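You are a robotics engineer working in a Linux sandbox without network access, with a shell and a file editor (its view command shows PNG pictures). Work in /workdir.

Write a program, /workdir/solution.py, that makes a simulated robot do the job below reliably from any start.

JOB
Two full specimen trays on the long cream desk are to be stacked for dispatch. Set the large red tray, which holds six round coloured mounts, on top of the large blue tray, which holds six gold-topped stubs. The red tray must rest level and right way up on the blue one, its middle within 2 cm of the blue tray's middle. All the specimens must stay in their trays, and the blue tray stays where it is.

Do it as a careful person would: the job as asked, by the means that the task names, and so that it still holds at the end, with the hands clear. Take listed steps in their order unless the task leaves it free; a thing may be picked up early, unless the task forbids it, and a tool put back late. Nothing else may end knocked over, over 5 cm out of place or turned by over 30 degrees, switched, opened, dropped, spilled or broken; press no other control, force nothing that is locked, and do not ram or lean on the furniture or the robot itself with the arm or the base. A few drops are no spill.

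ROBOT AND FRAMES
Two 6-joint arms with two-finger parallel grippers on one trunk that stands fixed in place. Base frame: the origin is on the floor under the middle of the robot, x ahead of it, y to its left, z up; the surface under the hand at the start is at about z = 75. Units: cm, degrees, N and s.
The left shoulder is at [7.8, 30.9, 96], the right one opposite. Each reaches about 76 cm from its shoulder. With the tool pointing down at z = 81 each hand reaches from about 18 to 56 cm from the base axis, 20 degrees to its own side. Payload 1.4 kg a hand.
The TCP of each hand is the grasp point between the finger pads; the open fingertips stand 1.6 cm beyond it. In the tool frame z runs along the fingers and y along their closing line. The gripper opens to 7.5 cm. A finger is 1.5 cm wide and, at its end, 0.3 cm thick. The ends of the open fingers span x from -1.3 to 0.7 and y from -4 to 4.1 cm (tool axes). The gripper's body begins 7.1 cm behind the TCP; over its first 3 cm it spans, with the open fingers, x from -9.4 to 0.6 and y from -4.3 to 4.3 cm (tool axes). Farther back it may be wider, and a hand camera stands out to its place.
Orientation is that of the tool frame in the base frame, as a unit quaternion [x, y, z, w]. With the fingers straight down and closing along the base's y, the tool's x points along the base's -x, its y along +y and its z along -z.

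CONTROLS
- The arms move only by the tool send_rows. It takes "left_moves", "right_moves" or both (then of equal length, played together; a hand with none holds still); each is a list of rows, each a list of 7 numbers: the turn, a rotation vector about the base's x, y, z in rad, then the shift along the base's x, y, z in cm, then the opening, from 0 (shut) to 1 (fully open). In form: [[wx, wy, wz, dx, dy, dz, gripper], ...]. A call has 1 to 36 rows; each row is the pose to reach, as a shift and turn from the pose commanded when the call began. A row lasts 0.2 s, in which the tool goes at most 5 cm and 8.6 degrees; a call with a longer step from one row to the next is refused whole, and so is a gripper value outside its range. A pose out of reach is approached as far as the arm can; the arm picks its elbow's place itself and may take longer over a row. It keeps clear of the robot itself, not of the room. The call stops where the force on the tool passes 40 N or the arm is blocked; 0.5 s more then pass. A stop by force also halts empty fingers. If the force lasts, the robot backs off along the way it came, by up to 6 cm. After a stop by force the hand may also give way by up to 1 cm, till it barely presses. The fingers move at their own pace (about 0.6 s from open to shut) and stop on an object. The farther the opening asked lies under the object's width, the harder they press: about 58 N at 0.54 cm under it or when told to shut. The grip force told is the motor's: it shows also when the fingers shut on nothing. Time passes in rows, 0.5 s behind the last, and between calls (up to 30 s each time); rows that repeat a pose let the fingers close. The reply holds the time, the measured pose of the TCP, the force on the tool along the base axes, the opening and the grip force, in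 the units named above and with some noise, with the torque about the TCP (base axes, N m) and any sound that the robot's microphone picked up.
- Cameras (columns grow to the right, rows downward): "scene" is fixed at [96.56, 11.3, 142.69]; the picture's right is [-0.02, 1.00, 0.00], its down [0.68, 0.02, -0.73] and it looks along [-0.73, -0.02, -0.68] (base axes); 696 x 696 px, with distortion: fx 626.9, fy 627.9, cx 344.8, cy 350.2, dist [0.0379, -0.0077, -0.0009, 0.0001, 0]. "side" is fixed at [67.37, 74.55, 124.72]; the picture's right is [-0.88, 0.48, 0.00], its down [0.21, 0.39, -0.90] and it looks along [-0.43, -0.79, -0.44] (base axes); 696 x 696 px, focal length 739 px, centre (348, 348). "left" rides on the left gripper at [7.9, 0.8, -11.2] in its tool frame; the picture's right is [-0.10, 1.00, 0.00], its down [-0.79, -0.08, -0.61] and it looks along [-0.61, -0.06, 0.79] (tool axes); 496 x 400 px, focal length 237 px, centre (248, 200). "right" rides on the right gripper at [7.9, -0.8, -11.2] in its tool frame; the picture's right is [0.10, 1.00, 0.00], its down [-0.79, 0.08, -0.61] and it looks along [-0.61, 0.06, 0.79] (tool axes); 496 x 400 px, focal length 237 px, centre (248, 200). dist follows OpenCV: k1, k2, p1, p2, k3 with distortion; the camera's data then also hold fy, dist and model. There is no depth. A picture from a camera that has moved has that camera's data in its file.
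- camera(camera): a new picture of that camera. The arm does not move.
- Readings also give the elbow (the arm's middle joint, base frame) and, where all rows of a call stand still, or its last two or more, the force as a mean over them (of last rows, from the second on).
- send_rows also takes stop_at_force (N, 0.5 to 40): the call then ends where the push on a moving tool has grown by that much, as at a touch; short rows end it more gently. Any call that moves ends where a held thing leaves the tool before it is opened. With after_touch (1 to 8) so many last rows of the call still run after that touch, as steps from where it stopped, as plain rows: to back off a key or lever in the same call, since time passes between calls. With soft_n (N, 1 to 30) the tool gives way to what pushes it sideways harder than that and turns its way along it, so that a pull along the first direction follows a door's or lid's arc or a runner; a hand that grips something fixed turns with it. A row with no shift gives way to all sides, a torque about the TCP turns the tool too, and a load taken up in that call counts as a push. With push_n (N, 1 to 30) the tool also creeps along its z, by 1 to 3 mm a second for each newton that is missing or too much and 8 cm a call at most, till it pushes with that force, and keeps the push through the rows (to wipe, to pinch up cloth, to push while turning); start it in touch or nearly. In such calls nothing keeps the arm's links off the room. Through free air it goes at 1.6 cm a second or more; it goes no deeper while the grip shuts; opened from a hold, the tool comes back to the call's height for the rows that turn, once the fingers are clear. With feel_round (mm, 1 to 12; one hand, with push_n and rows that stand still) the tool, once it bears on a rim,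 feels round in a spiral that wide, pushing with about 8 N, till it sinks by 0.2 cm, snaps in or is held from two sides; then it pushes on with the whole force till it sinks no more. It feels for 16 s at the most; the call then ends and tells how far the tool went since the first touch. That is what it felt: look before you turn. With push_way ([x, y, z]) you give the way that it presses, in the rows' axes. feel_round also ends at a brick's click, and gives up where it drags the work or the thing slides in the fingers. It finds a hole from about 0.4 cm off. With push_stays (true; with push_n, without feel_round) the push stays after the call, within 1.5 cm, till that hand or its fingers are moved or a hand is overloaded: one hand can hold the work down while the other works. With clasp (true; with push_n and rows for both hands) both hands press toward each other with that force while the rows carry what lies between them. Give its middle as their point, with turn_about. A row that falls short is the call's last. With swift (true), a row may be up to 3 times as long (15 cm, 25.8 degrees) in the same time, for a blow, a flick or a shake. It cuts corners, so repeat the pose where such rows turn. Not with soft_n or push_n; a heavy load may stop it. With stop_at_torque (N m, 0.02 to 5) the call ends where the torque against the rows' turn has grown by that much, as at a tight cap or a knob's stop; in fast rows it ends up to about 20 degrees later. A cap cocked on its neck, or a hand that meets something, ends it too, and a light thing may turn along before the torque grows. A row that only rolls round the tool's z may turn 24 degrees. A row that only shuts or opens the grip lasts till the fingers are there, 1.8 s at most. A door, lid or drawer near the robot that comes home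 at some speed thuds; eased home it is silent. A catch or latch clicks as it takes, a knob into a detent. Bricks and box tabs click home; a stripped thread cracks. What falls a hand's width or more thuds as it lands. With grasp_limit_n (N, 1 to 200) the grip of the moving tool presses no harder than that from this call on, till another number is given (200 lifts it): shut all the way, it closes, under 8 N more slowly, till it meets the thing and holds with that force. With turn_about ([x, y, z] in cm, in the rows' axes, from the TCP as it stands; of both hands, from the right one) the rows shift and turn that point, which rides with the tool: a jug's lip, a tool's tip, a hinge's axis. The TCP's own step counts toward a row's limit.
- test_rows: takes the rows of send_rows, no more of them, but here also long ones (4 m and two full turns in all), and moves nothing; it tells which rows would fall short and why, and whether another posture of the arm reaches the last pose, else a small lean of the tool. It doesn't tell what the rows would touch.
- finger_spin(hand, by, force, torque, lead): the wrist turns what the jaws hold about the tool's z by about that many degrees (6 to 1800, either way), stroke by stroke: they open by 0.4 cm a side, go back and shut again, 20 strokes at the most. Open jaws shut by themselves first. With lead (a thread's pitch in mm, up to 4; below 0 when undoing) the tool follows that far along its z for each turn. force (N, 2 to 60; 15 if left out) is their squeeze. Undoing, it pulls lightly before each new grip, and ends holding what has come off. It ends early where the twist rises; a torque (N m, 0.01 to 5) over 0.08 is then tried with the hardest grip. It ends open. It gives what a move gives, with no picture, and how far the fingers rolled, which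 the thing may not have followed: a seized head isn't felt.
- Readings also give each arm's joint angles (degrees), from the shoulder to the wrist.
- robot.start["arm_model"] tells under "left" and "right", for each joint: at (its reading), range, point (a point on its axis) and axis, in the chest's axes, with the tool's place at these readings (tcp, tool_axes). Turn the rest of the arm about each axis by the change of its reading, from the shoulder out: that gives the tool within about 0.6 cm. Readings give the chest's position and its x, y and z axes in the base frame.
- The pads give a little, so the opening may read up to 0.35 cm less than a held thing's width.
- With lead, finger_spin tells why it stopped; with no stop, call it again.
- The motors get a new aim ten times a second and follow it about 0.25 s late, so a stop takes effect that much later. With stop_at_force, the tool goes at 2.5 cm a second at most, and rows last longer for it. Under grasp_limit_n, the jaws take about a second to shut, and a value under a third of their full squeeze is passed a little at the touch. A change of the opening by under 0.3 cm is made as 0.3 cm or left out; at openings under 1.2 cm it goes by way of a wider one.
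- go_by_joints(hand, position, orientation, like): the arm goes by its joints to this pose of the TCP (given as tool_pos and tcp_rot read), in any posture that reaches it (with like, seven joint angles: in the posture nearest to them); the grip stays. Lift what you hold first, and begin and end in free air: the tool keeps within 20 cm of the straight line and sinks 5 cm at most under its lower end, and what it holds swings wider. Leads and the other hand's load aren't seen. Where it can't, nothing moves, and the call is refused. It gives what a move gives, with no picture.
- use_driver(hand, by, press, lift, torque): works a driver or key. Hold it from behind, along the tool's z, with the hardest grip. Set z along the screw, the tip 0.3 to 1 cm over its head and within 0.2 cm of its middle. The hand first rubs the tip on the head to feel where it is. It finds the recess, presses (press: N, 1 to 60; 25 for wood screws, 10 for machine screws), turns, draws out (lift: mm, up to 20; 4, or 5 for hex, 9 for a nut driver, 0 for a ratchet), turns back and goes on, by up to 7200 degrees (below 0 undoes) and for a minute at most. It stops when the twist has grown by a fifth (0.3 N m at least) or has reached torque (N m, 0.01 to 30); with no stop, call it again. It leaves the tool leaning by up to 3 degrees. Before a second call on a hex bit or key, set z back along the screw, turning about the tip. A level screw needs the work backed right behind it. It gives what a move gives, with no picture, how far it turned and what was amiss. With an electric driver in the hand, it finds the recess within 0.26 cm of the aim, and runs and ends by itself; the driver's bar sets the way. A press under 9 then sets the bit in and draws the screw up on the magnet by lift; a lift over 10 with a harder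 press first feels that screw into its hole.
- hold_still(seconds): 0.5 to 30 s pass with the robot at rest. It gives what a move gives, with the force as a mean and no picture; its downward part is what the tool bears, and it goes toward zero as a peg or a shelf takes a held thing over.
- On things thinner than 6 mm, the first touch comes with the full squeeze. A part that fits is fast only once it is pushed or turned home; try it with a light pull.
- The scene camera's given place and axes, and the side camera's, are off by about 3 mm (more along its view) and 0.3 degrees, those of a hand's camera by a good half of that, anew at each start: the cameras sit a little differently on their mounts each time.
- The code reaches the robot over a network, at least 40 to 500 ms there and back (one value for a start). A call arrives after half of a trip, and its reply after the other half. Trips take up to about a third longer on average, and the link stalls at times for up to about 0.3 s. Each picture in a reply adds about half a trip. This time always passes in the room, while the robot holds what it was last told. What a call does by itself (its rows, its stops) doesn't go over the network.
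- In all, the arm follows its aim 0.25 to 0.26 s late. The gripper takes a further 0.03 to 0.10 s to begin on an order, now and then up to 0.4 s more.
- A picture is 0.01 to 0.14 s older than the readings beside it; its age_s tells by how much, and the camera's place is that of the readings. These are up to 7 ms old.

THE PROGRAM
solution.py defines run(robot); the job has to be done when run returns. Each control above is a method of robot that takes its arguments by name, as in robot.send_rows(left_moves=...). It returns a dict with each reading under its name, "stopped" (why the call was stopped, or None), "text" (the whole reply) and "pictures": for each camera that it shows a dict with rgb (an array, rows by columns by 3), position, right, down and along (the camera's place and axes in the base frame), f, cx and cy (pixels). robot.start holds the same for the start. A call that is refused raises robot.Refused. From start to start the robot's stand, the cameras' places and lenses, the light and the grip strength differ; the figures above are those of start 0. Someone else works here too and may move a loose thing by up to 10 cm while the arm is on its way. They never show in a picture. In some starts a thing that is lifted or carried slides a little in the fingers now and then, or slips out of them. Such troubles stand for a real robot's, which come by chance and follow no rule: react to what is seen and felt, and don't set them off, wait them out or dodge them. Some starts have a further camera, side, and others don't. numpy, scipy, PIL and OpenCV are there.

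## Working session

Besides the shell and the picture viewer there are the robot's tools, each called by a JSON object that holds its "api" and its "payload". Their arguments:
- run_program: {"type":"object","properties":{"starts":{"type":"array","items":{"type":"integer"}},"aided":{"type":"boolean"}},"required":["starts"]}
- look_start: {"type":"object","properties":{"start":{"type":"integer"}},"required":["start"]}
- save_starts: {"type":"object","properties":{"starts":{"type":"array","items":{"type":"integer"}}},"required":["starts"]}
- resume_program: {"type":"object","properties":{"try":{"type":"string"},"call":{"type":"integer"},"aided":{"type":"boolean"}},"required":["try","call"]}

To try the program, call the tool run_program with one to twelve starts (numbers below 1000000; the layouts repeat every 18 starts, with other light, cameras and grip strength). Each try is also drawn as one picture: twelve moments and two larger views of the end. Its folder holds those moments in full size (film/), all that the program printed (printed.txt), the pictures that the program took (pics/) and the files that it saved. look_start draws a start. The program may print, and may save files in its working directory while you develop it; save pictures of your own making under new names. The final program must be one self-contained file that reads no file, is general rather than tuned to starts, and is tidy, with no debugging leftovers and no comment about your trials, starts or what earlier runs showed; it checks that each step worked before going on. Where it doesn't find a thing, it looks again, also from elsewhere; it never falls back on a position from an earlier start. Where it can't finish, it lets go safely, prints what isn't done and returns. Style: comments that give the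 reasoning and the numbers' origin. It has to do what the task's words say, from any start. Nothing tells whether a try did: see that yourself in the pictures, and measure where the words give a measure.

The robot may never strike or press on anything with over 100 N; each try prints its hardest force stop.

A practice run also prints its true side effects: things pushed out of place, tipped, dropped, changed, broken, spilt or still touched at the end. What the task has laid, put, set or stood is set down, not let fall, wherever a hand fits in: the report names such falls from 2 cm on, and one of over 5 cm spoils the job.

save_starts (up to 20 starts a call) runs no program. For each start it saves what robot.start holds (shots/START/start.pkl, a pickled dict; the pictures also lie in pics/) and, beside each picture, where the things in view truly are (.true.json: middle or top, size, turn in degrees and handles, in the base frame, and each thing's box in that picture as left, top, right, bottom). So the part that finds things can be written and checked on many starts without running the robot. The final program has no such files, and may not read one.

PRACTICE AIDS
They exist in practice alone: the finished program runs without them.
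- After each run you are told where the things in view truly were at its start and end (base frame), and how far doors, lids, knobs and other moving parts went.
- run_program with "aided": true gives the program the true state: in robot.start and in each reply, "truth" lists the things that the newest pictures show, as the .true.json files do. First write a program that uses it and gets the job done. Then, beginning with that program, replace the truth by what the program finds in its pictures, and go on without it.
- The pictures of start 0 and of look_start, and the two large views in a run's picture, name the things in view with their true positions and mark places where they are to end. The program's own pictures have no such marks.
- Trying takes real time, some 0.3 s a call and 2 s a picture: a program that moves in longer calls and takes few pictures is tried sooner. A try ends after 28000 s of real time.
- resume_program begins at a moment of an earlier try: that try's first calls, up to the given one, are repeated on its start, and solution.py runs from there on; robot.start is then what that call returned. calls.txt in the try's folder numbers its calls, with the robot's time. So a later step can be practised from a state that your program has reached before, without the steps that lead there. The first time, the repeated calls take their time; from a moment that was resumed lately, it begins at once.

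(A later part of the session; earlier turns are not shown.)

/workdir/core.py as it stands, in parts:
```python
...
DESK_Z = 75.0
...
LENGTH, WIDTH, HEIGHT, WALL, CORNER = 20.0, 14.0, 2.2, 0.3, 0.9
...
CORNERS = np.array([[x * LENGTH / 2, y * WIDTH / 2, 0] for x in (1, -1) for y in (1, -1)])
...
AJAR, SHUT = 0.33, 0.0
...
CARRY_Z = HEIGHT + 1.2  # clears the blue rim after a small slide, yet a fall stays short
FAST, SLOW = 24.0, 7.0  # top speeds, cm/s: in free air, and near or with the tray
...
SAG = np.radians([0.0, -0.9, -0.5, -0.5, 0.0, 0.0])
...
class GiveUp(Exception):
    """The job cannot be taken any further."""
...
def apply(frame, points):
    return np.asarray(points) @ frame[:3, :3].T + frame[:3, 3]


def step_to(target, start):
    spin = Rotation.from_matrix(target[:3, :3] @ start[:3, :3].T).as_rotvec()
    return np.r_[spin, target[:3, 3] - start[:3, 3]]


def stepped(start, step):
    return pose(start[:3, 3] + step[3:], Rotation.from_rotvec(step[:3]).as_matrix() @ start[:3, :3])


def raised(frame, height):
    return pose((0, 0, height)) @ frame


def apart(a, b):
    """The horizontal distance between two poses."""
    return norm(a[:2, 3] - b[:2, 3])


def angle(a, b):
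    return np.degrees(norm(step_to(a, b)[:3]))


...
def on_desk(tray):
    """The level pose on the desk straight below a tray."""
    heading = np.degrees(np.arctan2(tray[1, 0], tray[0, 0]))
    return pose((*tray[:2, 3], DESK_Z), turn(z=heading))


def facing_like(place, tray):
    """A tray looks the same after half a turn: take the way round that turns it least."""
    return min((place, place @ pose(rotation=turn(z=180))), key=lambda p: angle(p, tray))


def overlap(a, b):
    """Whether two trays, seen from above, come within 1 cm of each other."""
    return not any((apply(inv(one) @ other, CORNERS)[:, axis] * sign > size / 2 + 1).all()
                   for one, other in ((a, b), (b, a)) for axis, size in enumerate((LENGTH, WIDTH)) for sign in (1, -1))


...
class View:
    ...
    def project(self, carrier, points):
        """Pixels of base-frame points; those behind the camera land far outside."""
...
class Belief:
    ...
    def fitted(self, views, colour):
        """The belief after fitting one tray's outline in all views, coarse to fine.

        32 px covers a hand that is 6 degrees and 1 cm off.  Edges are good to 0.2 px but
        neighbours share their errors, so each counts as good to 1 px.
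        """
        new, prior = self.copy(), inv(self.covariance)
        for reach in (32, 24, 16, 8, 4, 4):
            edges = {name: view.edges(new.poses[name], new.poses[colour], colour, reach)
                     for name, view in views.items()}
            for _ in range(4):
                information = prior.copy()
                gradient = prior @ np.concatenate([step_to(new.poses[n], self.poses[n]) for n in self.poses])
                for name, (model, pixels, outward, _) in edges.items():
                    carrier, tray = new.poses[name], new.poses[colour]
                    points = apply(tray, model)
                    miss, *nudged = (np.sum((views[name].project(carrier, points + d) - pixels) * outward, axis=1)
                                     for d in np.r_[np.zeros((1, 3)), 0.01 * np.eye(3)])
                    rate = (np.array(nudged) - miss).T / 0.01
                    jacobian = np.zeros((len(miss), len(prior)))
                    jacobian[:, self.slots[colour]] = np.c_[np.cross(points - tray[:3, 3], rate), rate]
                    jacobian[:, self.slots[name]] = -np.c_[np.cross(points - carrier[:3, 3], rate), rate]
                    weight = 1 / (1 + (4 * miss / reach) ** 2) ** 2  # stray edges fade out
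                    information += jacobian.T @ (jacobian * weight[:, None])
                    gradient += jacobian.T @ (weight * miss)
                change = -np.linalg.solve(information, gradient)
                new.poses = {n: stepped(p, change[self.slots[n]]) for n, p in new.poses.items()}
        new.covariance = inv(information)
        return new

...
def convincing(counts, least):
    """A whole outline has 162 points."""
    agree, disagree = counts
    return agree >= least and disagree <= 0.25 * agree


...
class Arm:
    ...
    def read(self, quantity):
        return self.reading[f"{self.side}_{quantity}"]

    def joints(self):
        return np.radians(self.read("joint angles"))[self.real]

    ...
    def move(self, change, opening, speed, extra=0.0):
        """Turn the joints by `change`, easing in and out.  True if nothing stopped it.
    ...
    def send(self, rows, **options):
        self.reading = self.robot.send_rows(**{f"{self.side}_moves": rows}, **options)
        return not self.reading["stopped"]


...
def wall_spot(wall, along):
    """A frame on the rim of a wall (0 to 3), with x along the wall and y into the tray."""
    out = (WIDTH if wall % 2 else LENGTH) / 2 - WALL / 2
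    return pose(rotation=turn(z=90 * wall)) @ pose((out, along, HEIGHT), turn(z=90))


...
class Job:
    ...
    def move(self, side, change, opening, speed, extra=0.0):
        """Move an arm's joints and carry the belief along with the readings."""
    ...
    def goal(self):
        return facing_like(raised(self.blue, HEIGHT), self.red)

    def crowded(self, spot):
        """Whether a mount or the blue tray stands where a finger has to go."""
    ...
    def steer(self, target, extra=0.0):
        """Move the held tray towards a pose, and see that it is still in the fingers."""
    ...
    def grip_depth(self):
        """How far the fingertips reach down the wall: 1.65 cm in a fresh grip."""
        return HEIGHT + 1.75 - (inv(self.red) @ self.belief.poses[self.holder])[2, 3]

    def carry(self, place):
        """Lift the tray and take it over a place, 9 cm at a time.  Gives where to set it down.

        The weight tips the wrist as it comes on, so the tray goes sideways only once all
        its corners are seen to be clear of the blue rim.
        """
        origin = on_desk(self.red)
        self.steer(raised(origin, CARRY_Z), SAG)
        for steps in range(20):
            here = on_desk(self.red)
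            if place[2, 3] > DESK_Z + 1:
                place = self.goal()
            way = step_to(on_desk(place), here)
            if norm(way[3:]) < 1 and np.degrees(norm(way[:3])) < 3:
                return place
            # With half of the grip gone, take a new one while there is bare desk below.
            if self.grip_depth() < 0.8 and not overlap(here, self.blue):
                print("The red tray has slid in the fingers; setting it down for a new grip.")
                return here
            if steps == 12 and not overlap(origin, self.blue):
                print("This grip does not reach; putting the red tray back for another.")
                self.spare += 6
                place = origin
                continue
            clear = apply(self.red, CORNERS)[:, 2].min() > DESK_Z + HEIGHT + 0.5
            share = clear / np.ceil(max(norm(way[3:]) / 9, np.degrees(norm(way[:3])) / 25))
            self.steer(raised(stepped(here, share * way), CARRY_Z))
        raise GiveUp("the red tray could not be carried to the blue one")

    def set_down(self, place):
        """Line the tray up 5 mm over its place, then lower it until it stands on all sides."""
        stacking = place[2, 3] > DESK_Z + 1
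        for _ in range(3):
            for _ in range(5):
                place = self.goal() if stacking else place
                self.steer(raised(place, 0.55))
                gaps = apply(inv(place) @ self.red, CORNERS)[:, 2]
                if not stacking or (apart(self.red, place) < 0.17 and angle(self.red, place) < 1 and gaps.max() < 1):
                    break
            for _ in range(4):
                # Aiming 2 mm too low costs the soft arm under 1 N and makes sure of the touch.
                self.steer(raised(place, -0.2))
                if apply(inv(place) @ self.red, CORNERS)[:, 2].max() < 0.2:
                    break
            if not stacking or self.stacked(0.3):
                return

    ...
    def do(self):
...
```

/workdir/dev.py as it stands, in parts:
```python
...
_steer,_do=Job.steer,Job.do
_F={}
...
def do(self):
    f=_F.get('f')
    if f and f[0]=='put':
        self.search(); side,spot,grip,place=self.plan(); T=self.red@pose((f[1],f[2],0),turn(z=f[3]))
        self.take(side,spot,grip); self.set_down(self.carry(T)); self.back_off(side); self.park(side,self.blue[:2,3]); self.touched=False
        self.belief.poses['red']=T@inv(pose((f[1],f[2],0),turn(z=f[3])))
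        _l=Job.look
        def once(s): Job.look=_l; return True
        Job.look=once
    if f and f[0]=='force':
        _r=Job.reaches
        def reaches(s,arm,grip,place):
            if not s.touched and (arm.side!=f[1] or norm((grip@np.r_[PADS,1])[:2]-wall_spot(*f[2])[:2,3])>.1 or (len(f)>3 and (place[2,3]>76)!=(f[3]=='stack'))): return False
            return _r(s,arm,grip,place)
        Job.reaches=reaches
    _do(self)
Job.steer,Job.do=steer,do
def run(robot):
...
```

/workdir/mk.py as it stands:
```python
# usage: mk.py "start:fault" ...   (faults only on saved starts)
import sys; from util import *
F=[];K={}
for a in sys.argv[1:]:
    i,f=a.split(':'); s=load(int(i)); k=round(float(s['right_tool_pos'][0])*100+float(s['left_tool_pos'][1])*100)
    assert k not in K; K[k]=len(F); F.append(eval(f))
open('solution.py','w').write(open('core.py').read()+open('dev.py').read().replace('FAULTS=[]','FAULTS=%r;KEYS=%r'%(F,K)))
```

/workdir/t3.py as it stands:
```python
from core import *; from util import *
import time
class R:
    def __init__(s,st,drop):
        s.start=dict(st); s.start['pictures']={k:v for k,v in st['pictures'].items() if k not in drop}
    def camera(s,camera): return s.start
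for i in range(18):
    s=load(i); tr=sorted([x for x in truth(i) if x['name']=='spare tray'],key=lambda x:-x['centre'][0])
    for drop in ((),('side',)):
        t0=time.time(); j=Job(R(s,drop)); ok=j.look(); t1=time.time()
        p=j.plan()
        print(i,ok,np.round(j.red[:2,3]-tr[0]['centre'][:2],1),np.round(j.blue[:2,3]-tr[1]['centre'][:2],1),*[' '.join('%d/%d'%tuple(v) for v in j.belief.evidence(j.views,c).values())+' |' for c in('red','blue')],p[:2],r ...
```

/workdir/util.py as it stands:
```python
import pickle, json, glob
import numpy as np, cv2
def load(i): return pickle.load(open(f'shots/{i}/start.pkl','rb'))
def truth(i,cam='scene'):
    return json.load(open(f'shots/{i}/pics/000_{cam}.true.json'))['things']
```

```bash
cd /workdir && (timeout 560 python3 replay.py '00[789]_*' core > r1.txt; cat r1.txt)
```

```text
007_start0 looks 18 fails 0 bad 0 worst 9 t/look 0.2 final [0.02 0.09 2.2 ] tilt 0.1
008_start11 looks 16 fails 0 bad 0 worst 10 t/look 0.3 final [-0.11 -0.06  2.2 ] tilt 0.0
008_start12 looks 16 fails 0 bad 0 worst 8 t/look 0.2 final [-0.1   0.    2.21] tilt 0.2
008_start13 looks 15 fails 0 bad 0 worst 9 t/look 0.2 final [-0.01  0.02  2.19] tilt 0.1
008_start14 looks 17 fails 0 bad 0 worst 9 t/look 0.2 final [-0.05  0.    2.19] tilt 0.2
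008_start15 looks 16 fails 0 bad 5 worst 25 t/look 0.3 final [-0.03  0.05  2.19] tilt 0.2
008_start16 looks 18 fails 0 bad 0 worst 11 t/look 0.2 final [ 0.01 -0.06  2.17] tilt 0.2
008_start17 looks 17 fails 0 bad 0 worst 11 t/look 0.3 final [-0.07 -0.02  2.17] tilt 0.3
008_start18 looks 58 fails 0 bad 1 worst 24 t/look 0.3 final [ 0.02 -0.01  2.2 ] tilt 0.0
008_start19 looks 16 fails 0 bad 0 worst 9 t/look 0.2 final [-0.02 -0.01  2.17] tilt 0.2
008_start2 looks 25 fails 0 bad 0 worst 10 t/look 0.2 final [ 0.06 -0.11  2.19] tilt 0.1
008_start5 looks 18 fails 0 bad 2 worst 13 t/look 0.3 final [ 0.01 -0.21  2.18] tilt 0.3
008_start8 looks 16 fails 0 bad 0 worst 9 t/look 0.2 final [-0.07 -0.04  2.17] tilt 0.4
009_start0 looks 26 fails 0 bad 1 worst 15 t/look 0.3 final [-0.08  0.03  2.21] tilt 0.1
009_start1 looks 25 fails 0 bad 1 worst 15 t/look 0.4 final [0.01 0.06 2.21] tilt 0.0
009_start3 looks 29 fails 0 bad 8 worst 24 t/look 0.8 final [ 0.   -0.05  2.22] tilt 0.2
009_start4 looks 25 fails 0 bad 0 worst 9 t/look 0.2 final [ 0.07 -0.08  2.19] tilt 0.1
009_start6 looks 27 fails 0 bad 0 worst 10 t/look 0.2 final [-0.1   0.04  2.2 ] tilt 0.3
009_start7 looks 28 fails 0 bad 1 worst 18 t/look 0.3 final [ 0.11 -0.01  2.18] tilt 0.2
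```

```bash
cd /workdir && (timeout 560 python3 replay.py '00[789]_*' core side > r2.txt; cat r2.txt)
```

```text
007_start0 looks 18 fails 0 bad 0 worst 9 t/look 0.2 final [0.  0.1 2.2] tilt 0.0
008_start11 looks 16 fails 0 bad 0 worst 10 t/look 0.3 final [-0.16 -0.1   2.2 ] tilt 0.1
008_start12 looks 16 fails 0 bad 0 worst 9 t/look 0.2 final [-0.09 -0.01  2.22] tilt 0.2
008_start13 looks 15 fails 0 bad 0 worst 9 t/look 0.2 final [-0.01  0.02  2.21] tilt 0.1
008_start14 looks 17 fails 0 bad 0 worst 9 t/look 0.1 final [-0.03 -0.02  2.2 ] tilt 0.1
008_start15 looks 16 fails 0 bad 0 worst 8 t/look 0.2 final [-0.05  0.06  2.17] tilt 0.3
008_start16 looks 18 fails 0 bad 0 worst 11 t/look 0.2 final [-0.01 -0.05  2.2 ] tilt 0.3
008_start17 looks 17 fails 0 bad 0 worst 11 t/look 0.2 final [-0.05 -0.03  2.17] tilt 0.1
008_start18 looks 58 fails 0 bad 1 worst 27 t/look 0.2 final [ 0.05 -0.03  2.2 ] tilt 0.1
008_start19 looks 16 fails 0 bad 0 worst 8 t/look 0.2 final [-0.02  0.    2.21] tilt 0.0
008_start2 looks 25 fails 0 bad 0 worst 9 t/look 0.2 final [ 0.05 -0.09  2.2 ] tilt 0.2
008_start5 looks 18 fails 0 bad 0 worst 9 t/look 0.2 final [ 0.   -0.21  2.17] tilt 0.3
008_start8 looks 16 fails 0 bad 0 worst 10 t/look 0.2 final [-0.07 -0.04  2.18] tilt 0.3
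009_start0 looks 26 fails 0 bad 1 worst 14 t/look 0.2 final [-0.1   0.04  2.22] tilt 0.1
009_start1 looks 25 fails 0 bad 1 worst 15 t/look 0.2 final [0.   0.06 2.21] tilt 0.0
009_start3 looks 29 fails 0 bad 0 worst 10 t/look 0.3 final [-0.01 -0.05  2.2 ] tilt 0.1
009_start4 looks 25 fails 0 bad 0 worst 9 t/look 0.2 final [ 0.05 -0.04  2.13] tilt 0.2
009_start6 looks 27 fails 0 bad 0 worst 10 t/look 0.2 final [-0.1   0.04  2.2 ] tilt 0.3
009_start7 looks 28 fails 0 bad 0 worst 10 t/look 0.2 final [ 0.11 -0.01  2.18] tilt 0.1
```

```bash
cd /workdir && python3 - <<'E'
s=open('core.py').read()
a=s.index("    def carry(self, place):"); b=s.index("    def set_down(self, place):")
s=s[:a]+'''    def stride(self, here, way):
        """The share of the way to go before the next look: at most 9 cm and 25 degrees.

        The weight tips the wrist, and the tray may slide.  So it goes on only while all
        its corners are clear of the blue rim, and is looked at again just short of that rim.
        """
        if apply(self.red, CORNERS)[:, 2].min() < DESK_Z + HEIGHT + 0.5:
            return 0
        share = 1 / np.ceil(max(norm(way[3:]) / 9, np.degrees(norm(way[:3])) / 25))
        if not overlap(here, self.blue):
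            short = max(s for s in np.linspace(0, share, 19) if not overlap(stepped(here, s * way), self.blue))
            if short * norm(way[3:]) > 1.5:
                return short
        return share

    def carry(self, place):
        """Lift the tray and take it over a place.  Gives where to set it down."""
        origin = on_desk(self.red)
        self.steer(raised(origin, CARRY_Z), SAG)
        for count in range(24):  # 35 cm take about 7 steps
            here = on_desk(self.red)
            if count == 14 and not overlap(origin, self.blue):
                print("This grip does not reach; putting the red tray back for another.")
                self.spare += 4
                place = origin
            elif on_blue(place):
                place = self.goal()
            way = step_to(on_desk(place), here)
            if norm(way[3:]) < 1 and np.degrees(norm(way[:3])) < 3:
                return place
            # With half of the grip gone, take a new one while there is bare desk below.
            if self.grip_depth() < 0.8 and not overlap(here, self.blue):
                print("The red tray has slid in the fingers; setting it down for a new grip.")
                return here
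            self.steer(raised(stepped(here, self.stride(here, way) * way), CARRY_Z))
        raise GiveUp("the red tray could not be carried to the blue one")

'''+s[b:]
s=s.replace("        stacking = place[2, 3] > DESK_Z + 1\n","        stacking = on_blue(place)\n")
s=s.replace('''def facing_like(''','''def on_blue(place):
    """Whether a place for the red tray is on the blue one rather than on the desk."""
    return place[2, 3] > DESK_Z + HEIGHT / 2


def facing_like(''')
open('core.py','w').write(s)
E
sed -n '/^class Job/,$p' core.py; awk 'length>110{print FILENAME": "FNR": "length}' core.py; python3 -m pyflakes core.py 2>&1 | head
```

```text
class Job:
    def __init__(self, robot):
        self.robot = robot
        self.arms = {side: Arm(robot, side) for side in HANDS}
        poses, self.mounts = {}, {}
        for name, picture in robot.start["pictures"].items():
            poses[name] = self.arms[name].tool() if name in HANDS else camera_pose(picture)
            self.mounts[name] = inv(poses[name]) @ camera_pose(picture)
        sigmas = [HAND_ERROR if name in HANDS else CAMERA_ERROR for name in poses]
        self.belief = Belief({**poses, "blue": pose(), "red": pose()},
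                             np.diag(np.concatenate(sigmas + [spread(0.05, 0.03)] * 2) ** 2))
        self.known = set()     # the trays found so far
        self.views = {}        # the newest pictures
        self.seeing = set()    # the cameras in which the red tray was last made out
        self.parked = set()    # the hands that stand aside and watch
        self.holder = None     # the hand that is shut on the tray
        self.touched = False   # whether the red tray may have left the desk's surface
        self.failures = []     # grips that could not be taken
        self.spare = 6         # degrees kept in hand at each joint, for the readings' error

    @property
    def red(self):
        return self.belief.poses["red"]

    @property
    def blue(self):
        return self.belief.poses["blue"]

    # -------- looking

    def look(self):
        """Take new pictures and update the belief.  True if both trays' poses are known."""
        self.views = {name: View(self.robot.camera(camera=name)["pictures"][name], mount)
                      for name, mount in self.mounts.items()}
        for side in HANDS:
            self.belief.loosen(side, spread(0.02, 0.01))
        seen = self.locate("red")
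        self.locate("blue")  # it may be all but hidden by the red one; then it stays as known
        return seen and "blue" in self.known

    def locate(self, colour):
        """Fit a tray where it is expected; unless that fits cleanly, try its rivals too.

        A tray pushed along its length still agrees along both sides, so a passable fit is
        not enough.  A rival has to be better by 15 points, the length of 6 cm of edge.
        """
        best = 0
        for trial in self.trials(colour):
            fit = trial.fitted(self.views, colour)
            counts = fit.evidence(self.views, colour)
            # Other things of the same colour can mislead a camera; the rest do without it.
            trusted = {name: view for name, view in self.views.items() if counts[name][1] <= 10 + 0.3 * counts[name][0]}
            if 0 < len(trusted) < len(self.views):
                fit = trial.fitted(trusted, colour)
                counts = fit.evidence(self.views, colour)
            agree, disagree = sum(counts.values())
            if trusted and convincing(sum(counts[name] for name in trusted), 60) and agree - disagree > best + 15:
                best, found = agree - disagree, (fit, counts)
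                if disagree <= 4 + 0.03 * agree:
                    break
        if best:
            self.belief, counts = found
            self.known.add(colour)
            if colour == "red":
                self.seeing = {name for name in counts if convincing(counts[name], 30)}
        return best > 0

    def trials(self, colour):
        """Beliefs to start a fit from, the likeliest first."""
        free = colour == "red" and self.touched
        if colour in self.known:
            trial = self.belief.copy()
            trial.loosen(colour, spread(3, 1) if free else spread_flat(2, 0.5))
            yield trial
            if colour == "red":  # or it is the hands that have been lost track of
                for side, arm in self.arms.items():
                    trial.poses[side] = arm.tool()
                    trial.loosen(side, HAND_ERROR)
                yield trial
        for height in (0, HEIGHT, CARRY_Z) if free else (0,):
            for guess in self.belief.guesses(self.views, colour, height):
                trial = self.belief.copy()
                trial.poses[colour] = facing_like(guess, self.belief.poses[colour])
                trial.loosen(colour, spread(10, 3) if free else spread_flat(10, 3))
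                yield trial

    def search(self):
        """Look; if need be with the hands aside and their cameras on other parts of the desk."""
        if self.look():
            return
        for spot in ((45, 0), (55, 20), (45, -25), (65, -5), (30, 0)):
            for side in HANDS:
                self.park(side, spot)
            self.parked.clear()
            if self.look():
                return
        raise GiveUp("the two trays are not both in sight")

    # -------- moving the hands

    def move(self, side, change, opening, speed, extra=0.0):
        """Move an arm's joints and carry the belief along with the readings."""
        arm, poses = self.arms[side], self.belief.poses
        before = arm.tool()
        done = arm.move(change, opening, speed, extra)
        step = step_to(arm.tool(), before)
        hand = stepped(poses[side], step)
        if self.holder == side:
            poses["red"] = hand @ inv(poses[side]) @ poses["red"]
        poses[side] = hand
        # The readings' error drifts with the posture, by about 1.5 degrees over 30 cm.
        way = norm(step[3:]) + 20 * norm(step[:3])
        self.belief.loosen(side, spread(0.2 + 0.04 * way, 0.05 + 0.02 * way))
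        self.parked.discard(side)
        return done

    def shift(self, side, target, opening, extra=0.0):
        """A short, slow move of the hand to a true pose, or as near as it gets."""
        arm = self.arms[side]
        model = stepped(arm.forward(arm.joints())[0], step_to(target, self.belief.poses[side]))
        return self.move(side, arm.solve(model, arm.joints())[0] - arm.joints(), opening, SLOW, extra)

    def travel(self, side, target, opening):
        """A long move through free air, in legs of at most 60 degrees at any joint."""
        arm = self.arms[side]
        joints = arm.posture(target, 3)[0]
        legs = int(np.degrees(abs(joints - arm.joints()).max()) // 60) + 1
        return all(self.move(side, (joints - arm.joints()) / left, opening, FAST) for left in range(legs, 0, -1))

    def park(self, side, spot):
        """Stand a hand aside, 20 cm over the desk, with its camera on a spot (x, y).

        The spot is put 20 degrees off the fingers' line, in the half of the picture that
        the gripper leaves free.  26 cm to the side keeps clear of the other hand there.
        """
        sign = HANDS[side]
        eye = np.array([np.clip(spot[0] - 10, 20, 35), sign * np.clip(sign * spot[1] + 26, 32, 44), DESK_Z + 30])
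        ray = np.r_[spot, DESK_Z] - eye
        across = np.cross([1, 0, 0], ray)
        axes = np.c_[np.cross(across, ray), across, ray]
        rotation = axes / norm(axes, axis=0) @ turn(y=20)
        if self.travel(side, pose(eye - rotation @ self.mounts[side][:3, 3], rotation), 1.0):
            self.parked.add(side)

    def back_off(self, side):
        """Open, and draw the fingers up out of the tray."""
        self.holder = None
        self.move(side, np.zeros(6), AJAR, SLOW)
        clear = raised(self.belief.poses[side], 5)
        for _ in range(3):  # an arm that was pressing down first gives up that press
            self.shift(side, clear, AJAR)
            if self.belief.poses[side][2, 3] > clear[2, 3] - 1:
                return

    # -------- choosing the grip

    def goal(self):
        return facing_like(raised(self.blue, HEIGHT), self.red)

    def crowded(self, spot):
        """Whether a mount or the blue tray stands where a finger has to go."""
        rim = self.red @ wall_spot(*spot)
        x, y = np.meshgrid(np.linspace(-1.4, 1.4, 8), np.linspace(0.6, 1.9, 5))
        # The mounts' tops are level with the rim: there, free room shows all red in some view.
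        inner = apply(rim, np.stack([x, y, 0 * x], axis=-1))
        free = any(is_colour(view.sample(view.project(self.belief.poses[name], inner)), "red").all()
                   for name, view in self.views.items() if name in self.seeing)
        tips = apply(inv(self.blue) @ rim, np.stack([x, 0.4 - y, 0 * x - 1.65], axis=-1))
        return not free or np.all(abs(tips) < [LENGTH / 2 + 0.2, WIDTH / 2 + 0.2, HEIGHT], axis=-1).any()

    def plan(self):
        """The hand, the grip and the place to take the tray to.

        The middle of a long wall is best, as the weight has least lever there.  If no grip
        reaches both trays, the red one is first set down in line with the blue one.
        """
        def cost(spot):
            return (norm(wall_spot(*spot)[:2, 3]) + 0.7 * abs(spot[1])
                    + 10 * self.crowded(spot) + 4 * self.failures.count(spot))

        spots = sorted(itertools.product(range(4), (0, -2, 2, -4, 4)), key=cost)
        end = np.sign((inv(self.goal()) @ self.red)[0, 3])
        beside = raised(self.goal(), -HEIGHT) @ pose((end * (LENGTH + 7), 0, 0))
        choices = [(spots[:10], self.goal()), (spots[:10], beside), (spots[10:], self.goal()), (spots[10:], beside)]
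        for some, place in choices:
            if place is beside and apart(place, self.red) < 2:
                continue
            for spot, lean, side in itertools.product(some, (-20, -10, -30, 0, 15), HANDS):
                grips = [wall_grip(spot, flip, lean) for flip in (0, 1)]
                for grip in sorted(grips, key=lambda g: angle(self.red @ g, self.belief.poses[side])):
                    if self.reaches(self.arms[side], grip, place):
                        return side, spot, grip, place
        raise GiveUp("no hand reaches the red tray")

    def reaches(self, arm, grip, place):
        """Whether one posture serves all the way."""
        first, last = on_desk(self.red), on_desk(place)
        joints, miss = arm.posture(self.red @ grip, self.spare)
        # For the first look from above, a pose 3 cm or 9 degrees off will do.
        if miss > 0.1 or arm.solve(raised(self.red @ grip, HOVER), joints, 3)[1] > 3:
            return False
        for share in (0, 0.5, 1):
            tray = raised(stepped(first, share * step_to(last, first)), CARRY_Z)
            joints, miss = arm.solve(tray @ grip, joints, self.spare)
            if miss > 0.1:
                return False
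        return True

    # -------- taking, carrying and setting down

    def watch(self, side, planned):
        """Look on the way to the red tray, which should still lie as planned."""
        if not (self.look() and side in self.seeing):
            raise Setback("the hand's camera does not show the red tray")
        if apart(self.red, planned) > 1.5 or angle(self.red, planned) > 8:
            self.failures.clear()
            raise Setback("the red tray has been moved")

    def take(self, side, spot, grip):
        """Bring the fingers down astride the wall and shut them."""
        planned = self.red
        self.failures.append(spot)  # until it has worked
        for other in HANDS.keys() - self.parked - {side}:
            self.park(other, self.blue[:2, 3])
        if not self.travel(side, raised(planned @ grip, HOVER), AJAR):
            raise Setback("the arm was stopped on its way")
        self.watch(side, planned)
        # The fingertips pass the rim 1.6 cm over the grip; by then they must be astride the wall.
        for height in (5.5, 2.6, 0.9, 0.0):
            for attempt in range(3):
                if not self.shift(side, self.red @ raised(grip, height), AJAR):
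                    raise Setback("the fingers met something on their way down")
                self.watch(side, planned)
                hand = self.belief.poses[side]
                along, across, over = (inv(wall_spot(*spot)) @ (inv(self.red) @ hand - grip))[:3, 3]
                astride = abs(along) < 0.8 and abs(across) < 0.4 and angle(hand, self.red @ grip) < 2.5
                # For the full depth push once more, but no further: the hand's camera is
                # some 2 mm off its mount, so the tips may be on the tray's floor already.
                slack = 0.15 if height == 0 and attempt == 0 else 0.7
                if (astride or height > 3) and over < height + slack:
                    break
            else:
                raise Setback("the fingers did not get astride the wall")
        self.touched = True
        self.arms[side].send([[0, 0, 0, 0, 0, 0, SHUT]] * 4)
        # On the 3 mm wall the opening reads about 0.25 cm: none is a miss, more is a mount.
        if not 0.1 < self.arms[side].read("opening") < 0.7:
            raise Setback("the fingers did not shut on the wall")
        self.holder = side
        self.failures.pop()

    def steer(self, target, extra=0.0):
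        """Move the held tray towards a pose, and see that it is still in the fingers."""
        side = self.holder
        self.shift(side, target @ inv(self.red) @ self.belief.poses[side], SHUT, extra)
        if self.arms[side].read("opening") < 0.1:
            raise Setback("the red tray has slipped out of the fingers")
        if not (self.look() or self.look()):
            raise GiveUp("the red tray was lost from sight")

    def grip_depth(self):
        """How far the fingertips reach down the wall: 1.65 cm in a fresh grip."""
        return HEIGHT + 1.75 - (inv(self.red) @ self.belief.poses[self.holder])[2, 3]

    def stride(self, here, way):
        """The share of the way to go before the next look: at most 9 cm and 25 degrees.

        The weight tips the wrist, and the tray may slide.  So it goes on only while all
        its corners are clear of the blue rim, and is looked at again just short of that rim.
        """
        if apply(self.red, CORNERS)[:, 2].min() < DESK_Z + HEIGHT + 0.5:
            return 0
        share = 1 / np.ceil(max(norm(way[3:]) / 9, np.degrees(norm(way[:3])) / 25))
        if not overlap(here, self.blue):
            short = max(s for s in np.linspace(0, share, 19) if not overlap(stepped(here, s * way), self.blue))
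            if short * norm(way[3:]) > 1.5:
                return short
        return share

    def carry(self, place):
        """Lift the tray and take it over a place.  Gives where to set it down."""
        origin = on_desk(self.red)
        self.steer(raised(origin, CARRY_Z), SAG)
        for count in range(24):  # 35 cm take about 7 steps
            here = on_desk(self.red)
            if count == 14 and not overlap(origin, self.blue):
                print("This grip does not reach; putting the red tray back for another.")
                self.spare += 4
                place = origin
            elif on_blue(place):
                place = self.goal()
            way = step_to(on_desk(place), here)
            if norm(way[3:]) < 1 and np.degrees(norm(way[:3])) < 3:
                return place
            # With half of the grip gone, take a new one while there is bare desk below.
            if self.grip_depth() < 0.8 and not overlap(here, self.blue):
                print("The red tray has slid in the fingers; setting it down for a new grip.")
                return here
            self.steer(raised(stepped(here, self.stride(here, way) * way), CARRY_Z))
        raise GiveUp("the red tray could not be carried to the blue one")

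    def set_down(self, place):
        """Line the tray up 5 mm over its place, then lower it until it stands on all sides."""
        stacking = on_blue(place)
        for _ in range(3):
            for _ in range(5):
                place = self.goal() if stacking else place
                self.steer(raised(place, 0.55))
                gaps = apply(inv(place) @ self.red, CORNERS)[:, 2]
                if not stacking or (apart(self.red, place) < 0.17 and angle(self.red, place) < 1 and gaps.max() < 1):
                    break
            for _ in range(4):
                # Aiming 2 mm too low costs the soft arm under 1 N and makes sure of the touch.
                self.steer(raised(place, -0.2))
                if apply(inv(place) @ self.red, CORNERS)[:, 2].max() < 0.2:
                    break
            if not stacking or self.stacked(0.3):
                return

    def stacked(self, within):
        """Level on the blue rim: a tray that has tipped in leans by 5 degrees or more."""
        rise = self.red[2, 3] - self.blue[2, 3]
        return apart(self.red, self.blue) < within and abs(rise - HEIGHT) < 0.3 and tilt(self.red) < 2

    def let_go_safely(self):
        """Lower what is held by feel, 6 cm at most, and open."""
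        side = self.holder
        if side:
            self.arms[side].send([[0, 0, 0, 0, 0, -0.3 * k, SHUT] for k in range(1, 21)], stop_at_force=7)
            self.back_off(side)

    def do(self):
        self.search()
        for _ in range(12):
            side, spot, grip, place = self.plan()
            try:
                self.take(side, spot, grip)
                self.set_down(self.carry(place))
            except Setback as reason:
                print(f"Beginning again, as {reason}.")
            self.back_off(side)
            self.search()
            # Up to 4 mm off, two opposite walls carry it; by 5 mm it is worth another go.
            if self.stacked(0.5):
                self.park(side, self.blue[:2, 3])
                self.search()
                if self.stacked(0.5):
                    return
        if not self.stacked(2.0):
            raise GiveUp("the red tray did not come to rest level on the blue one")


def run(robot):
    job = Job(robot)
    try:
        job.do()
        print(f"Done: the red tray rests on the blue one, {apart(job.red, job.blue):.2f} cm off its middle "
              f"and level to {tilt(job.red):.1f} degrees.")
    except (GiveUp, robot.Refused) as reason:
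        job.let_go_safely()
        print(f"Not done: the trays are not stacked, as {reason}.")
core.py: 117: 119
core.py: 264: 114
core.py: 480: 120
core.py: 485: 114
core.py: 556: 113
core.py: 565: 113
core.py: 612: 116
core.py: 703: 111
core.py: 738: 117
python3.13: No module named pyflakes
```

```bash
cd /workdir && python3 - <<'E'
import re
s=open('core.py').read()
s=s.replace('''        The middle of a long wall is best, as the weight has least lever there.  If no grip
        reaches both trays, the red one is first set down in line with the blue one.
        """
        def cost(spot):
            return (norm(wall_spot(*spot)[:2, 3]) + 0.7 * abs(spot[1])
                    + 10 * self.crowded(spot) + 4 * self.failures.count(spot))
''','''        The middle of a long wall is best, as the weight has least lever there, and the near
        one of the two, as a stretched arm steers poorly.  If no grip reaches both trays,
        the red one is first set down in line with the blue one.
        """
        def cost(spot):
            """In cm of lever; an offset along the wall counts extra, as it twists the pinch."""
            rim = wall_spot(*spot)
            return (norm(rim[:2, 3]) + 0.7 * abs(spot[1]) + 0.2 * norm((self.red @ rim)[:2, 3])
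                    + 10 * self.crowded(spot) + 2 * self.failures.count(spot))
''')
s=s.replace('''        choices = [(spots[:10], self.goal()), (spots[:10], beside), (spots[10:], self.goal()), (spots[10:], beside)]
        for some, place in choices:
''','''        for some, place in itertools.product((spots[:10], spots[10:]), (self.goal(), beside)):
''')
s=s.replace('''            trusted = {name: view for name, view in self.views.items() if counts[name][1] <= 10 + 0.3 * counts[name][0]}
''','''            trusted = {name: self.views[name] for name, (agree, disagree) in counts.items()
                       if disagree <= 10 + 0.3 * agree}
''')
s=s.replace('''            if trusted and convincing(sum(counts[name] for name in trusted), 60) and agree - disagree > best + 15:
''','''            passable = trusted and convincing(sum(counts[name] for name in trusted), 60)
            if passable and agree - disagree > best + 15:
''')
s=s.replace('''    return not any((apply(inv(one) @ other, CORNERS)[:, axis] * sign > size / 2 + 1).all()
                   for one, other in ((a, b), (b, a)) for axis, size in enumerate((LENGTH, WIDTH)) for sign in (1, -1))
''','''    bounds = CORNERS[0, :2] + 1
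    for one, other in ((a, b), (b, a)):
        corners = apply(inv(one) @ other, CORNERS)[:, :2]
        if np.any(corners.min(axis=0) > bounds) or np.any(corners.max(axis=0) < -bounds):
            return False
    return True
''')
s=s.replace('''                    miss, *nudged = (np.sum((views[name].project(carrier, points + d) - pixels) * outward, axis=1)
                                     for d in np.r_[np.zeros((1, 3)), 0.01 * np.eye(3)])
''','''                    miss, *nudged = (
                        np.sum((views[name].project(carrier, points + d) - pixels) * outward, axis=1)
                        for d in np.r_[np.zeros((1, 3)), 0.01 * np.eye(3)])
''')
s=s.replace('''        return all(self.move(side, (joints - arm.joints()) / left, opening, FAST) for left in range(legs, 0, -1))
''','''        return all(self.move(side, (joints - arm.joints()) / remaining, opening, FAST)
                   for remaining in range(legs, 0, -1))
''')
s=s.replace('''        eye = np.array([np.clip(spot[0] - 10, 20, 35), sign * np.clip(sign * spot[1] + 26, 32, 44), DESK_Z + 30])
''','''        aside = sign * np.clip(sign * spot[1] + 26, 32, 44)
        eye = np.array([np.clip(spot[0] - 10, 20, 35), aside, DESK_Z + 30])
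''')
s=s.replace('''                gaps = apply(inv(place) @ self.red, CORNERS)[:, 2]
                if not stacking or (apart(self.red, place) < 0.17 and angle(self.red, place) < 1 and gaps.max() < 1):
                    break
''','''                # 1.7 mm and 1 degree are about what the joints' play lets the arm be steered to.
                lined_up = apart(self.red, place) < 0.17 and angle(self.red, place) < 1
                if not stacking or (lined_up and self.gap(place) < 1):
                    break
''')
s=s.replace("                if apply(inv(place) @ self.red, CORNERS)[:, 2].max() < 0.2:","                if self.gap(place) < 0.2:")
s=s.replace('''    def set_down(self, place):''','''    def gap(self, place):
        """How high the red tray's highest corner is over a place."""
        return apply(inv(place) @ self.red, CORNERS)[:, 2].max()

    def set_down(self, place):''')
s=s.replace('''            self.arms[side].send([[0, 0, 0, 0, 0, -0.3 * k, SHUT] for k in range(1, 21)], stop_at_force=7)
''','''            rows = [[0, 0, 0, 0, 0, -0.3 * k, SHUT] for k in range(1, 21)]
            self.arms[side].send(rows, stop_at_force=7)  # above the joints' friction along z
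''')
s=s.replace("    def do(self):\n","    def do(self):\n        \"\"\"Stack the trays, beginning again from wherever the red one lies after a setback.\"\"\"\n")
s=s.replace("    def goal(self):\n","    def goal(self):\n        \"\"\"The red tray's pose when it stands square on the blue one.\"\"\"\n")
s=re.sub(r'\btrials\b','candidates',s); s=re.sub(r'\btrial\b','candidate',s)
open('core.py','w').write(s)
d=open('dev.py').read()
d=d.replace('''    _do(self)
Job.steer''','''    if f and 'right' in f[1:] and f[0]=='drop':
        _r=Job.reaches
        Job.reaches=lambda s,arm,grip,place:(arm.side=='right' or not _F.get('done')) and _r(s,arm,grip,place)
    if f and f[0]=='blind':
        _l=Job.look
        Job.look=lambda s:False if s.holder and apart(s.red,s.blue)<f[1] else _l(s)
    if f and f[0]=='search':
        _l=Job.look; n=[0]
        def lk(s):
            n[0]+=1; return n[0]>5 and _l(s)
        Job.look=lk
    _do(self)
Job.steer''')
open('dev.py','w').write(d)
E
awk 'length>112{print FILENAME": "FNR": "length}' core.py; python3 t3.py | cut -c1-150 | awk 'NR%7==1'
python3 mk.py "0:('drop',8,0,0,'right')" "2:('put',6,-1,-15,'noside')" "6:('blind',30)" "7:('search',)" && python3 -c "import solution"
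```

```text
0 True [ 0.  -0.5] [ 0.1 -0.6] 130/1 95/0 87/0 158/0 | 127/0 152/0 0/0 162/0 | ('left', (1, 0)) 20 0.4 0.0
3 True [-0.1 -0.3] [-0.1 -0.3] 153/0 72/0 124/0 | 132/4 140/0 82/0 | ('left', (1, 0)) 20 0.3 0.0
7 True [-0.4  0.1] [-0.3 -0.1] 121/0 79/0 141/0 162/0 | 150/2 148/0 67/0 143/10 | ('left', (1, 0)) 20 0.4 0.0
10 True [0.1 0.2] [-0.   0.2] 162/0 77/0 132/0 | 140/6 120/0 60/0 | ('left', (1, 0)) 20 0.3 0.0
14 True [-0.3 -0.1] [-0.3 -0.2] 144/0 96/0 160/0 110/1 | 162/0 125/0 125/0 137/0 | ('left', (1, 0)) 20 0.4 0.0
17 True [-0.1 -0.3] [-0.2 -0.3] 126/4 149/0 162/0 | 136/0 86/0 124/2 | ('left', (1, 0)) 20 0.3 0.0
```

{"api": "run_program", "payload": {"starts": [0,2,6,7], "aided": true}}

```text
start 0: the program ran to its end; ended at 101 s after 139 calls; force stops 0; side effects: none; picture: runs/011_start0/film.png
truly, at the start (base frame, cm): spare tray middle [58.0, 5.7, 76.1], turned -135.0 degrees; spare tray middle [34.6, -17.7, 76.1], turned -135.0 degrees; silicon specimen stub middle [32.9, -23.0, 76.0], turned -135.0 degrees; pollen specimen stub middle [29.3, -19.4, 75.9], turned -135.0 degrees; silicon specimen stub middle [36.4, -19.4, 76.0], turned -135.0 degrees; pollen specimen stub middle [32.9, -15.9, 75.9], turned -135.0 degrees; silicon specimen stub middle [40.0, -15.9, 76.0], turned -135.0 degrees; pollen specimen stub middle [36.4, -12.4, 75.9], turned -135.0 degrees; magnetised broken bolt middle [42.1, -37.1, 76.4], turned -135.0 degrees; magnetised worn gear middle [47.4, -33.2, 75.7], turned -115.0 degrees; three-well stub holder middle [55.2, -26.9, 75.8], turned -135.0 degrees; polished steel mount middle [47.4, -43.1, 75.9], turned -135.0 degrees; paint brush middle [38.8, -47.5, 75.4], turned -131.0 degrees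; impact test piece middle [53.0, -38.9, 75.5], turned -120.0 degrees; lab beaker middle [26.2, -55.9, 79.7], turned -135.0 degrees; polished brass mount middle [56.2, 0.4, 76.3], turned -135.0 degrees
truly, at the end (base frame, cm): spare tray middle [35.0, -17.5, 78.3], turned -135.0 degrees; spare tray middle [34.6, -17.7, 76.1], turned -135.0 degrees; polished brass mount middle [33.0, -22.7, 78.5], turned -135.0 degrees; magnetised broken bolt middle [42.1, -37.1, 76.4], turned -135.0 degrees; polished steel mount middle [29.5, -19.2, 78.5], turned -135.0 degrees; polished steel mount middle [36.6, -19.2, 78.5], turned -136.0 degrees; paint brush middle [38.8, -47.5, 75.4], turned -131.0 degrees; magnetised worn gear middle [47.4, -33.2, 75.7], turned -115.0 degrees; polished brass mount middle [33.1, -15.7, 78.5], turned -136.0 degrees; polished steel mount middle [47.4, -43.1, 75.9], turned -135.0 degrees; lab beaker middle [26.2, -55.9, 79.7], turned -135.0 degrees; polished copper mount middle [40.1, -15.6, 78.5], turned -135.0 degrees; polished steel mount middle [36.6, -12.1, 78.5], turned -134.0 degrees; impact test piece middle [53.0, -38.9, 75.5], turned -120.0 degrees; ethanol bottle cap middle [36.1, -64.3, 87.2], turned -135.0 degrees; three-well stub holder middle [55.2, -26.9, 75.8], turned -135.0 degrees
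Beginning again, as the red tray has slipped out of the fingers.
Done: the red tray rests on the blue one, 0.31 cm off its middle and level to 0.2 degrees.

start 2: the program ran to its end; ended at 108 s after 126 calls; force stops 0; side effects: none; picture: runs/011_start2/film.png
truly, at the start (base frame, cm): spare tray middle [54.4, 16.3, 76.1], turned -135.0 degrees; spare tray middle [31.1, -7.1, 76.1], turned -135.0 degrees; silicon specimen stub middle [32.9, -8.8, 76.0], turned -135.0 degrees; silicon specimen stub middle [36.4, -5.3, 76.0], turned -135.0 degrees; silicon specimen stub middle [29.3, -12.4, 76.0], turned -135.0 degrees; pollen specimen stub middle [29.3, -5.3, 75.9], turned -135.0 degrees; pollen specimen stub middle [32.9, -1.8, 75.9], turned -135.0 degrees; pollen specimen stub middle [25.8, -8.8, 75.9], turned -135.0 degrees; magnetised worn gear middle [43.8, -22.6, 75.7], turned -115.0 degrees; magnetised broken bolt middle [38.5, -26.5, 76.4], turned -135.0 degrees; three-well stub holder middle [51.6, -16.3, 75.8], turned -135.0 degrees; impact test piece middle [49.5, -28.3, 75.5], turned -120.0 degrees; polished steel mount middle [49.1, 14.5, 76.3], turned -135.0 degrees; polished steel mount middle [43.8, -32.5, 75.9], turned -135.0 degrees; polished brass mount middle [52.7, 18.0, 76.3], turned -135.0 degrees; paint brush middle [35.2, -36.9, 75.4], turned -131.0 degrees
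truly, at the end (base frame, cm): spare tray middle [31.1, -6.9, 78.3], turned -135.0 degrees; spare tray middle [31.1, -7.1, 76.1], turned -135.0 degrees; polished brass mount middle [29.1, -12.1, 78.5], turned -136.0 degrees; magnetised broken bolt middle [38.5, -26.5, 76.4], turned -135.0 degrees; silicon specimen stub middle [29.3, -12.4, 76.0], turned -135.0 degrees; polished steel mount middle [25.7, -8.6, 78.5], turned -135.0 degrees; paint brush middle [35.2, -36.9, 75.4], turned -131.0 degrees; polished steel mount middle [32.7, -8.6, 78.5], turned -135.0 degrees; pollen specimen stub middle [25.8, -8.8, 75.9], turned -135.0 degrees; lab beaker middle [22.6, -45.3, 79.7], turned -135.0 degrees; silicon specimen stub middle [32.9, -8.8, 76.0], turned -135.0 degrees; magnetised worn gear middle [43.8, -22.6, 75.7], turned -115.0 degrees; polished brass mount middle [29.2, -5.0, 78.5], turned -135.0 degrees; polished steel mount middle [43.8, -32.5, 75.9], turned -135.0 degrees; polished copper mount middle [36.3, -5.1, 78.5], turned -135.0 degrees; pollen specimen stub middle [29.3, -5.3, 75.9], turned -135.0 degrees
Beginning again, as the red tray has been moved.
Done: the red tray rests on the blue one, 0.13 cm off its middle and level to 0.1 degrees.

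start 6: the program ran to its end; ended at 51 s after 78 calls; force stops 0; side effects: none; picture: runs/011_start6/film.png
truly, at the start (base frame, cm): spare tray middle [58.0, 5.7, 76.1], turned -135.0 degrees; spare tray middle [34.6, -17.7, 76.1], turned -135.0 degrees; polished steel mount middle [52.7, 3.9, 76.3], turned -135.0 degrees; polished brass mount middle [56.2, 7.4, 76.3], turned -135.0 degrees; pollen specimen stub middle [29.3, -19.4, 75.9], turned -135.0 degrees; pollen specimen stub middle [32.9, -15.9, 75.9], turned -135.0 degrees; silicon specimen stub middle [32.9, -23.0, 76.0], turned -135.0 degrees; silicon specimen stub middle [36.4, -19.4, 76.0], turned -135.0 degrees; pollen specimen stub middle [36.4, -12.4, 75.9], turned -135.0 degrees; polished brass mount middle [56.2, 0.4, 76.3], turned -135.0 degrees; polished steel mount middle [59.8, 11.0, 76.3], turned -135.0 degrees; silicon specimen stub middle [40.0, -15.9, 76.0], turned -135.0 degrees; polished steel mount middle [59.8, 3.9, 76.3], turned -135.0 degrees; polished copper mount middle [63.3, 7.4, 76.3], turned -135.0 degrees; magnetised broken bolt middle [42.1, -37.1, 76.4], turned -135.0 degrees; magnetised worn gear middle [47.4, -33.2, 75.7], turned -115.0 degrees
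truly, at the end (base frame, cm): spare tray middle [51.9, 2.3, 76.1], turned -135.0 degrees; spare tray middle [34.6, -17.7, 76.1], turned -135.0 degrees; polished brass mount middle [50.3, 3.8, 76.3], turned -135.0 degrees; polished steel mount middle [46.8, 0.2, 76.3], turned -135.0 degrees; polished steel mount middle [53.9, 7.3, 76.3], turned -134.0 degrees; polished steel mount middle [54.2, -0.3, 76.3], turned -135.0 degrees; polished brass mount middle [50.5, -3.4, 76.3], turned -134.0 degrees; polished copper mount middle [57.8, 3.3, 76.3], turned -135.0 degrees; magnetised broken bolt middle [42.1, -37.1, 76.4], turned -135.0 degrees; silicon specimen stub middle [32.9, -23.0, 76.0], turned -135.0 degrees; pollen specimen stub middle [36.4, -12.4, 75.9], turned -135.0 degrees; paint brush middle [38.8, -47.5, 75.4], turned -131.0 degrees; pollen specimen stub middle [29.3, -19.4, 75.9], turned -135.0 degrees; silicon specimen stub middle [40.0, -15.9, 76.0], turned -135.0 degrees; silicon specimen stub middle [36.4, -19.4, 76.0], turned -135.0 degrees; magnetised worn gear middle [47.4, -33.2, 75.7], turned -115.0 degrees
Beginning again, as the red tray has slipped out of the fingers.
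Not done: the trays are not stacked, as the red tray was lost from sight.

start 7: the program ran to its end; ended at 116 s after 100 calls; force stops 0; side effects: none; picture: runs/011_start7/film.png
truly, at the start (base frame, cm): spare tray middle [58.0, 12.7, 76.1], turned -135.0 degrees; spare tray middle [34.6, -10.6, 76.1], turned -135.0 degrees; silicon specimen stub middle [32.9, -15.9, 76.0], turned -135.0 degrees; pollen specimen stub middle [29.3, -12.4, 75.9], turned -135.0 degrees; polished steel mount middle [52.7, 11.0, 76.3], turned -135.0 degrees; silicon specimen stub middle [36.4, -12.4, 76.0], turned -135.0 degrees; pollen specimen stub middle [32.9, -8.8, 75.9], turned -135.0 degrees; silicon specimen stub middle [40.0, -8.8, 76.0], turned -135.0 degrees; pollen specimen stub middle [36.4, -5.3, 75.9], turned -135.0 degrees; polished brass mount middle [56.2, 14.5, 76.3], turned -135.0 degrees; polished brass mount middle [56.2, 7.4, 76.3], turned -135.0 degrees; polished steel mount middle [59.8, 18.0, 76.3], turned -135.0 degrees; polished steel mount middle [59.8, 11.0, 76.3], turned -135.0 degrees; magnetised broken bolt middle [42.1, -30.1, 76.4], turned -135.0 degrees; magnetised worn gear middle [47.4, -26.2, 75.7], turned -115.0 degrees; polished copper mount middle [63.3, 14.5, 76.3], turned -135.0 degrees
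truly, at the end (base frame, cm): spare tray middle [34.5, -10.6, 78.3], turned -135.0 degrees; spare tray middle [34.6, -10.6, 76.1], turned -135.0 degrees; polished brass mount middle [32.6, -15.8, 78.5], turned -135.0 degrees; magnetised broken bolt middle [42.1, -30.1, 76.4], turned -135.0 degrees; polished steel mount middle [29.1, -12.3, 78.5], turned -135.0 degrees; polished steel mount middle [36.2, -12.3, 78.5], turned -136.0 degrees; paint brush middle [38.8, -40.4, 75.4], turned -131.0 degrees; polished brass mount middle [32.6, -8.7, 78.5], turned -135.0 degrees; magnetised worn gear middle [47.4, -26.2, 75.7], turned -115.0 degrees; polished steel mount middle [47.4, -36.1, 75.9], turned -135.0 degrees; lab beaker middle [26.2, -48.8, 79.7], turned -135.0 degrees; polished copper mount middle [39.7, -8.7, 78.5], turned -136.0 degrees; polished steel mount middle [36.2, -5.2, 78.5], turned -136.0 degrees; impact test piece middle [53.0, -31.8, 75.5], turned -120.0 degrees; ethanol bottle cap middle [36.1, -57.3, 87.2], turned -135.0 degrees; three-well stub holder middle [55.2, -19.8, 75.8], turned -135.0 degrees
Done: the red tray rests on the blue one, 0.15 cm off its middle and level to 0.2 degrees.
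```

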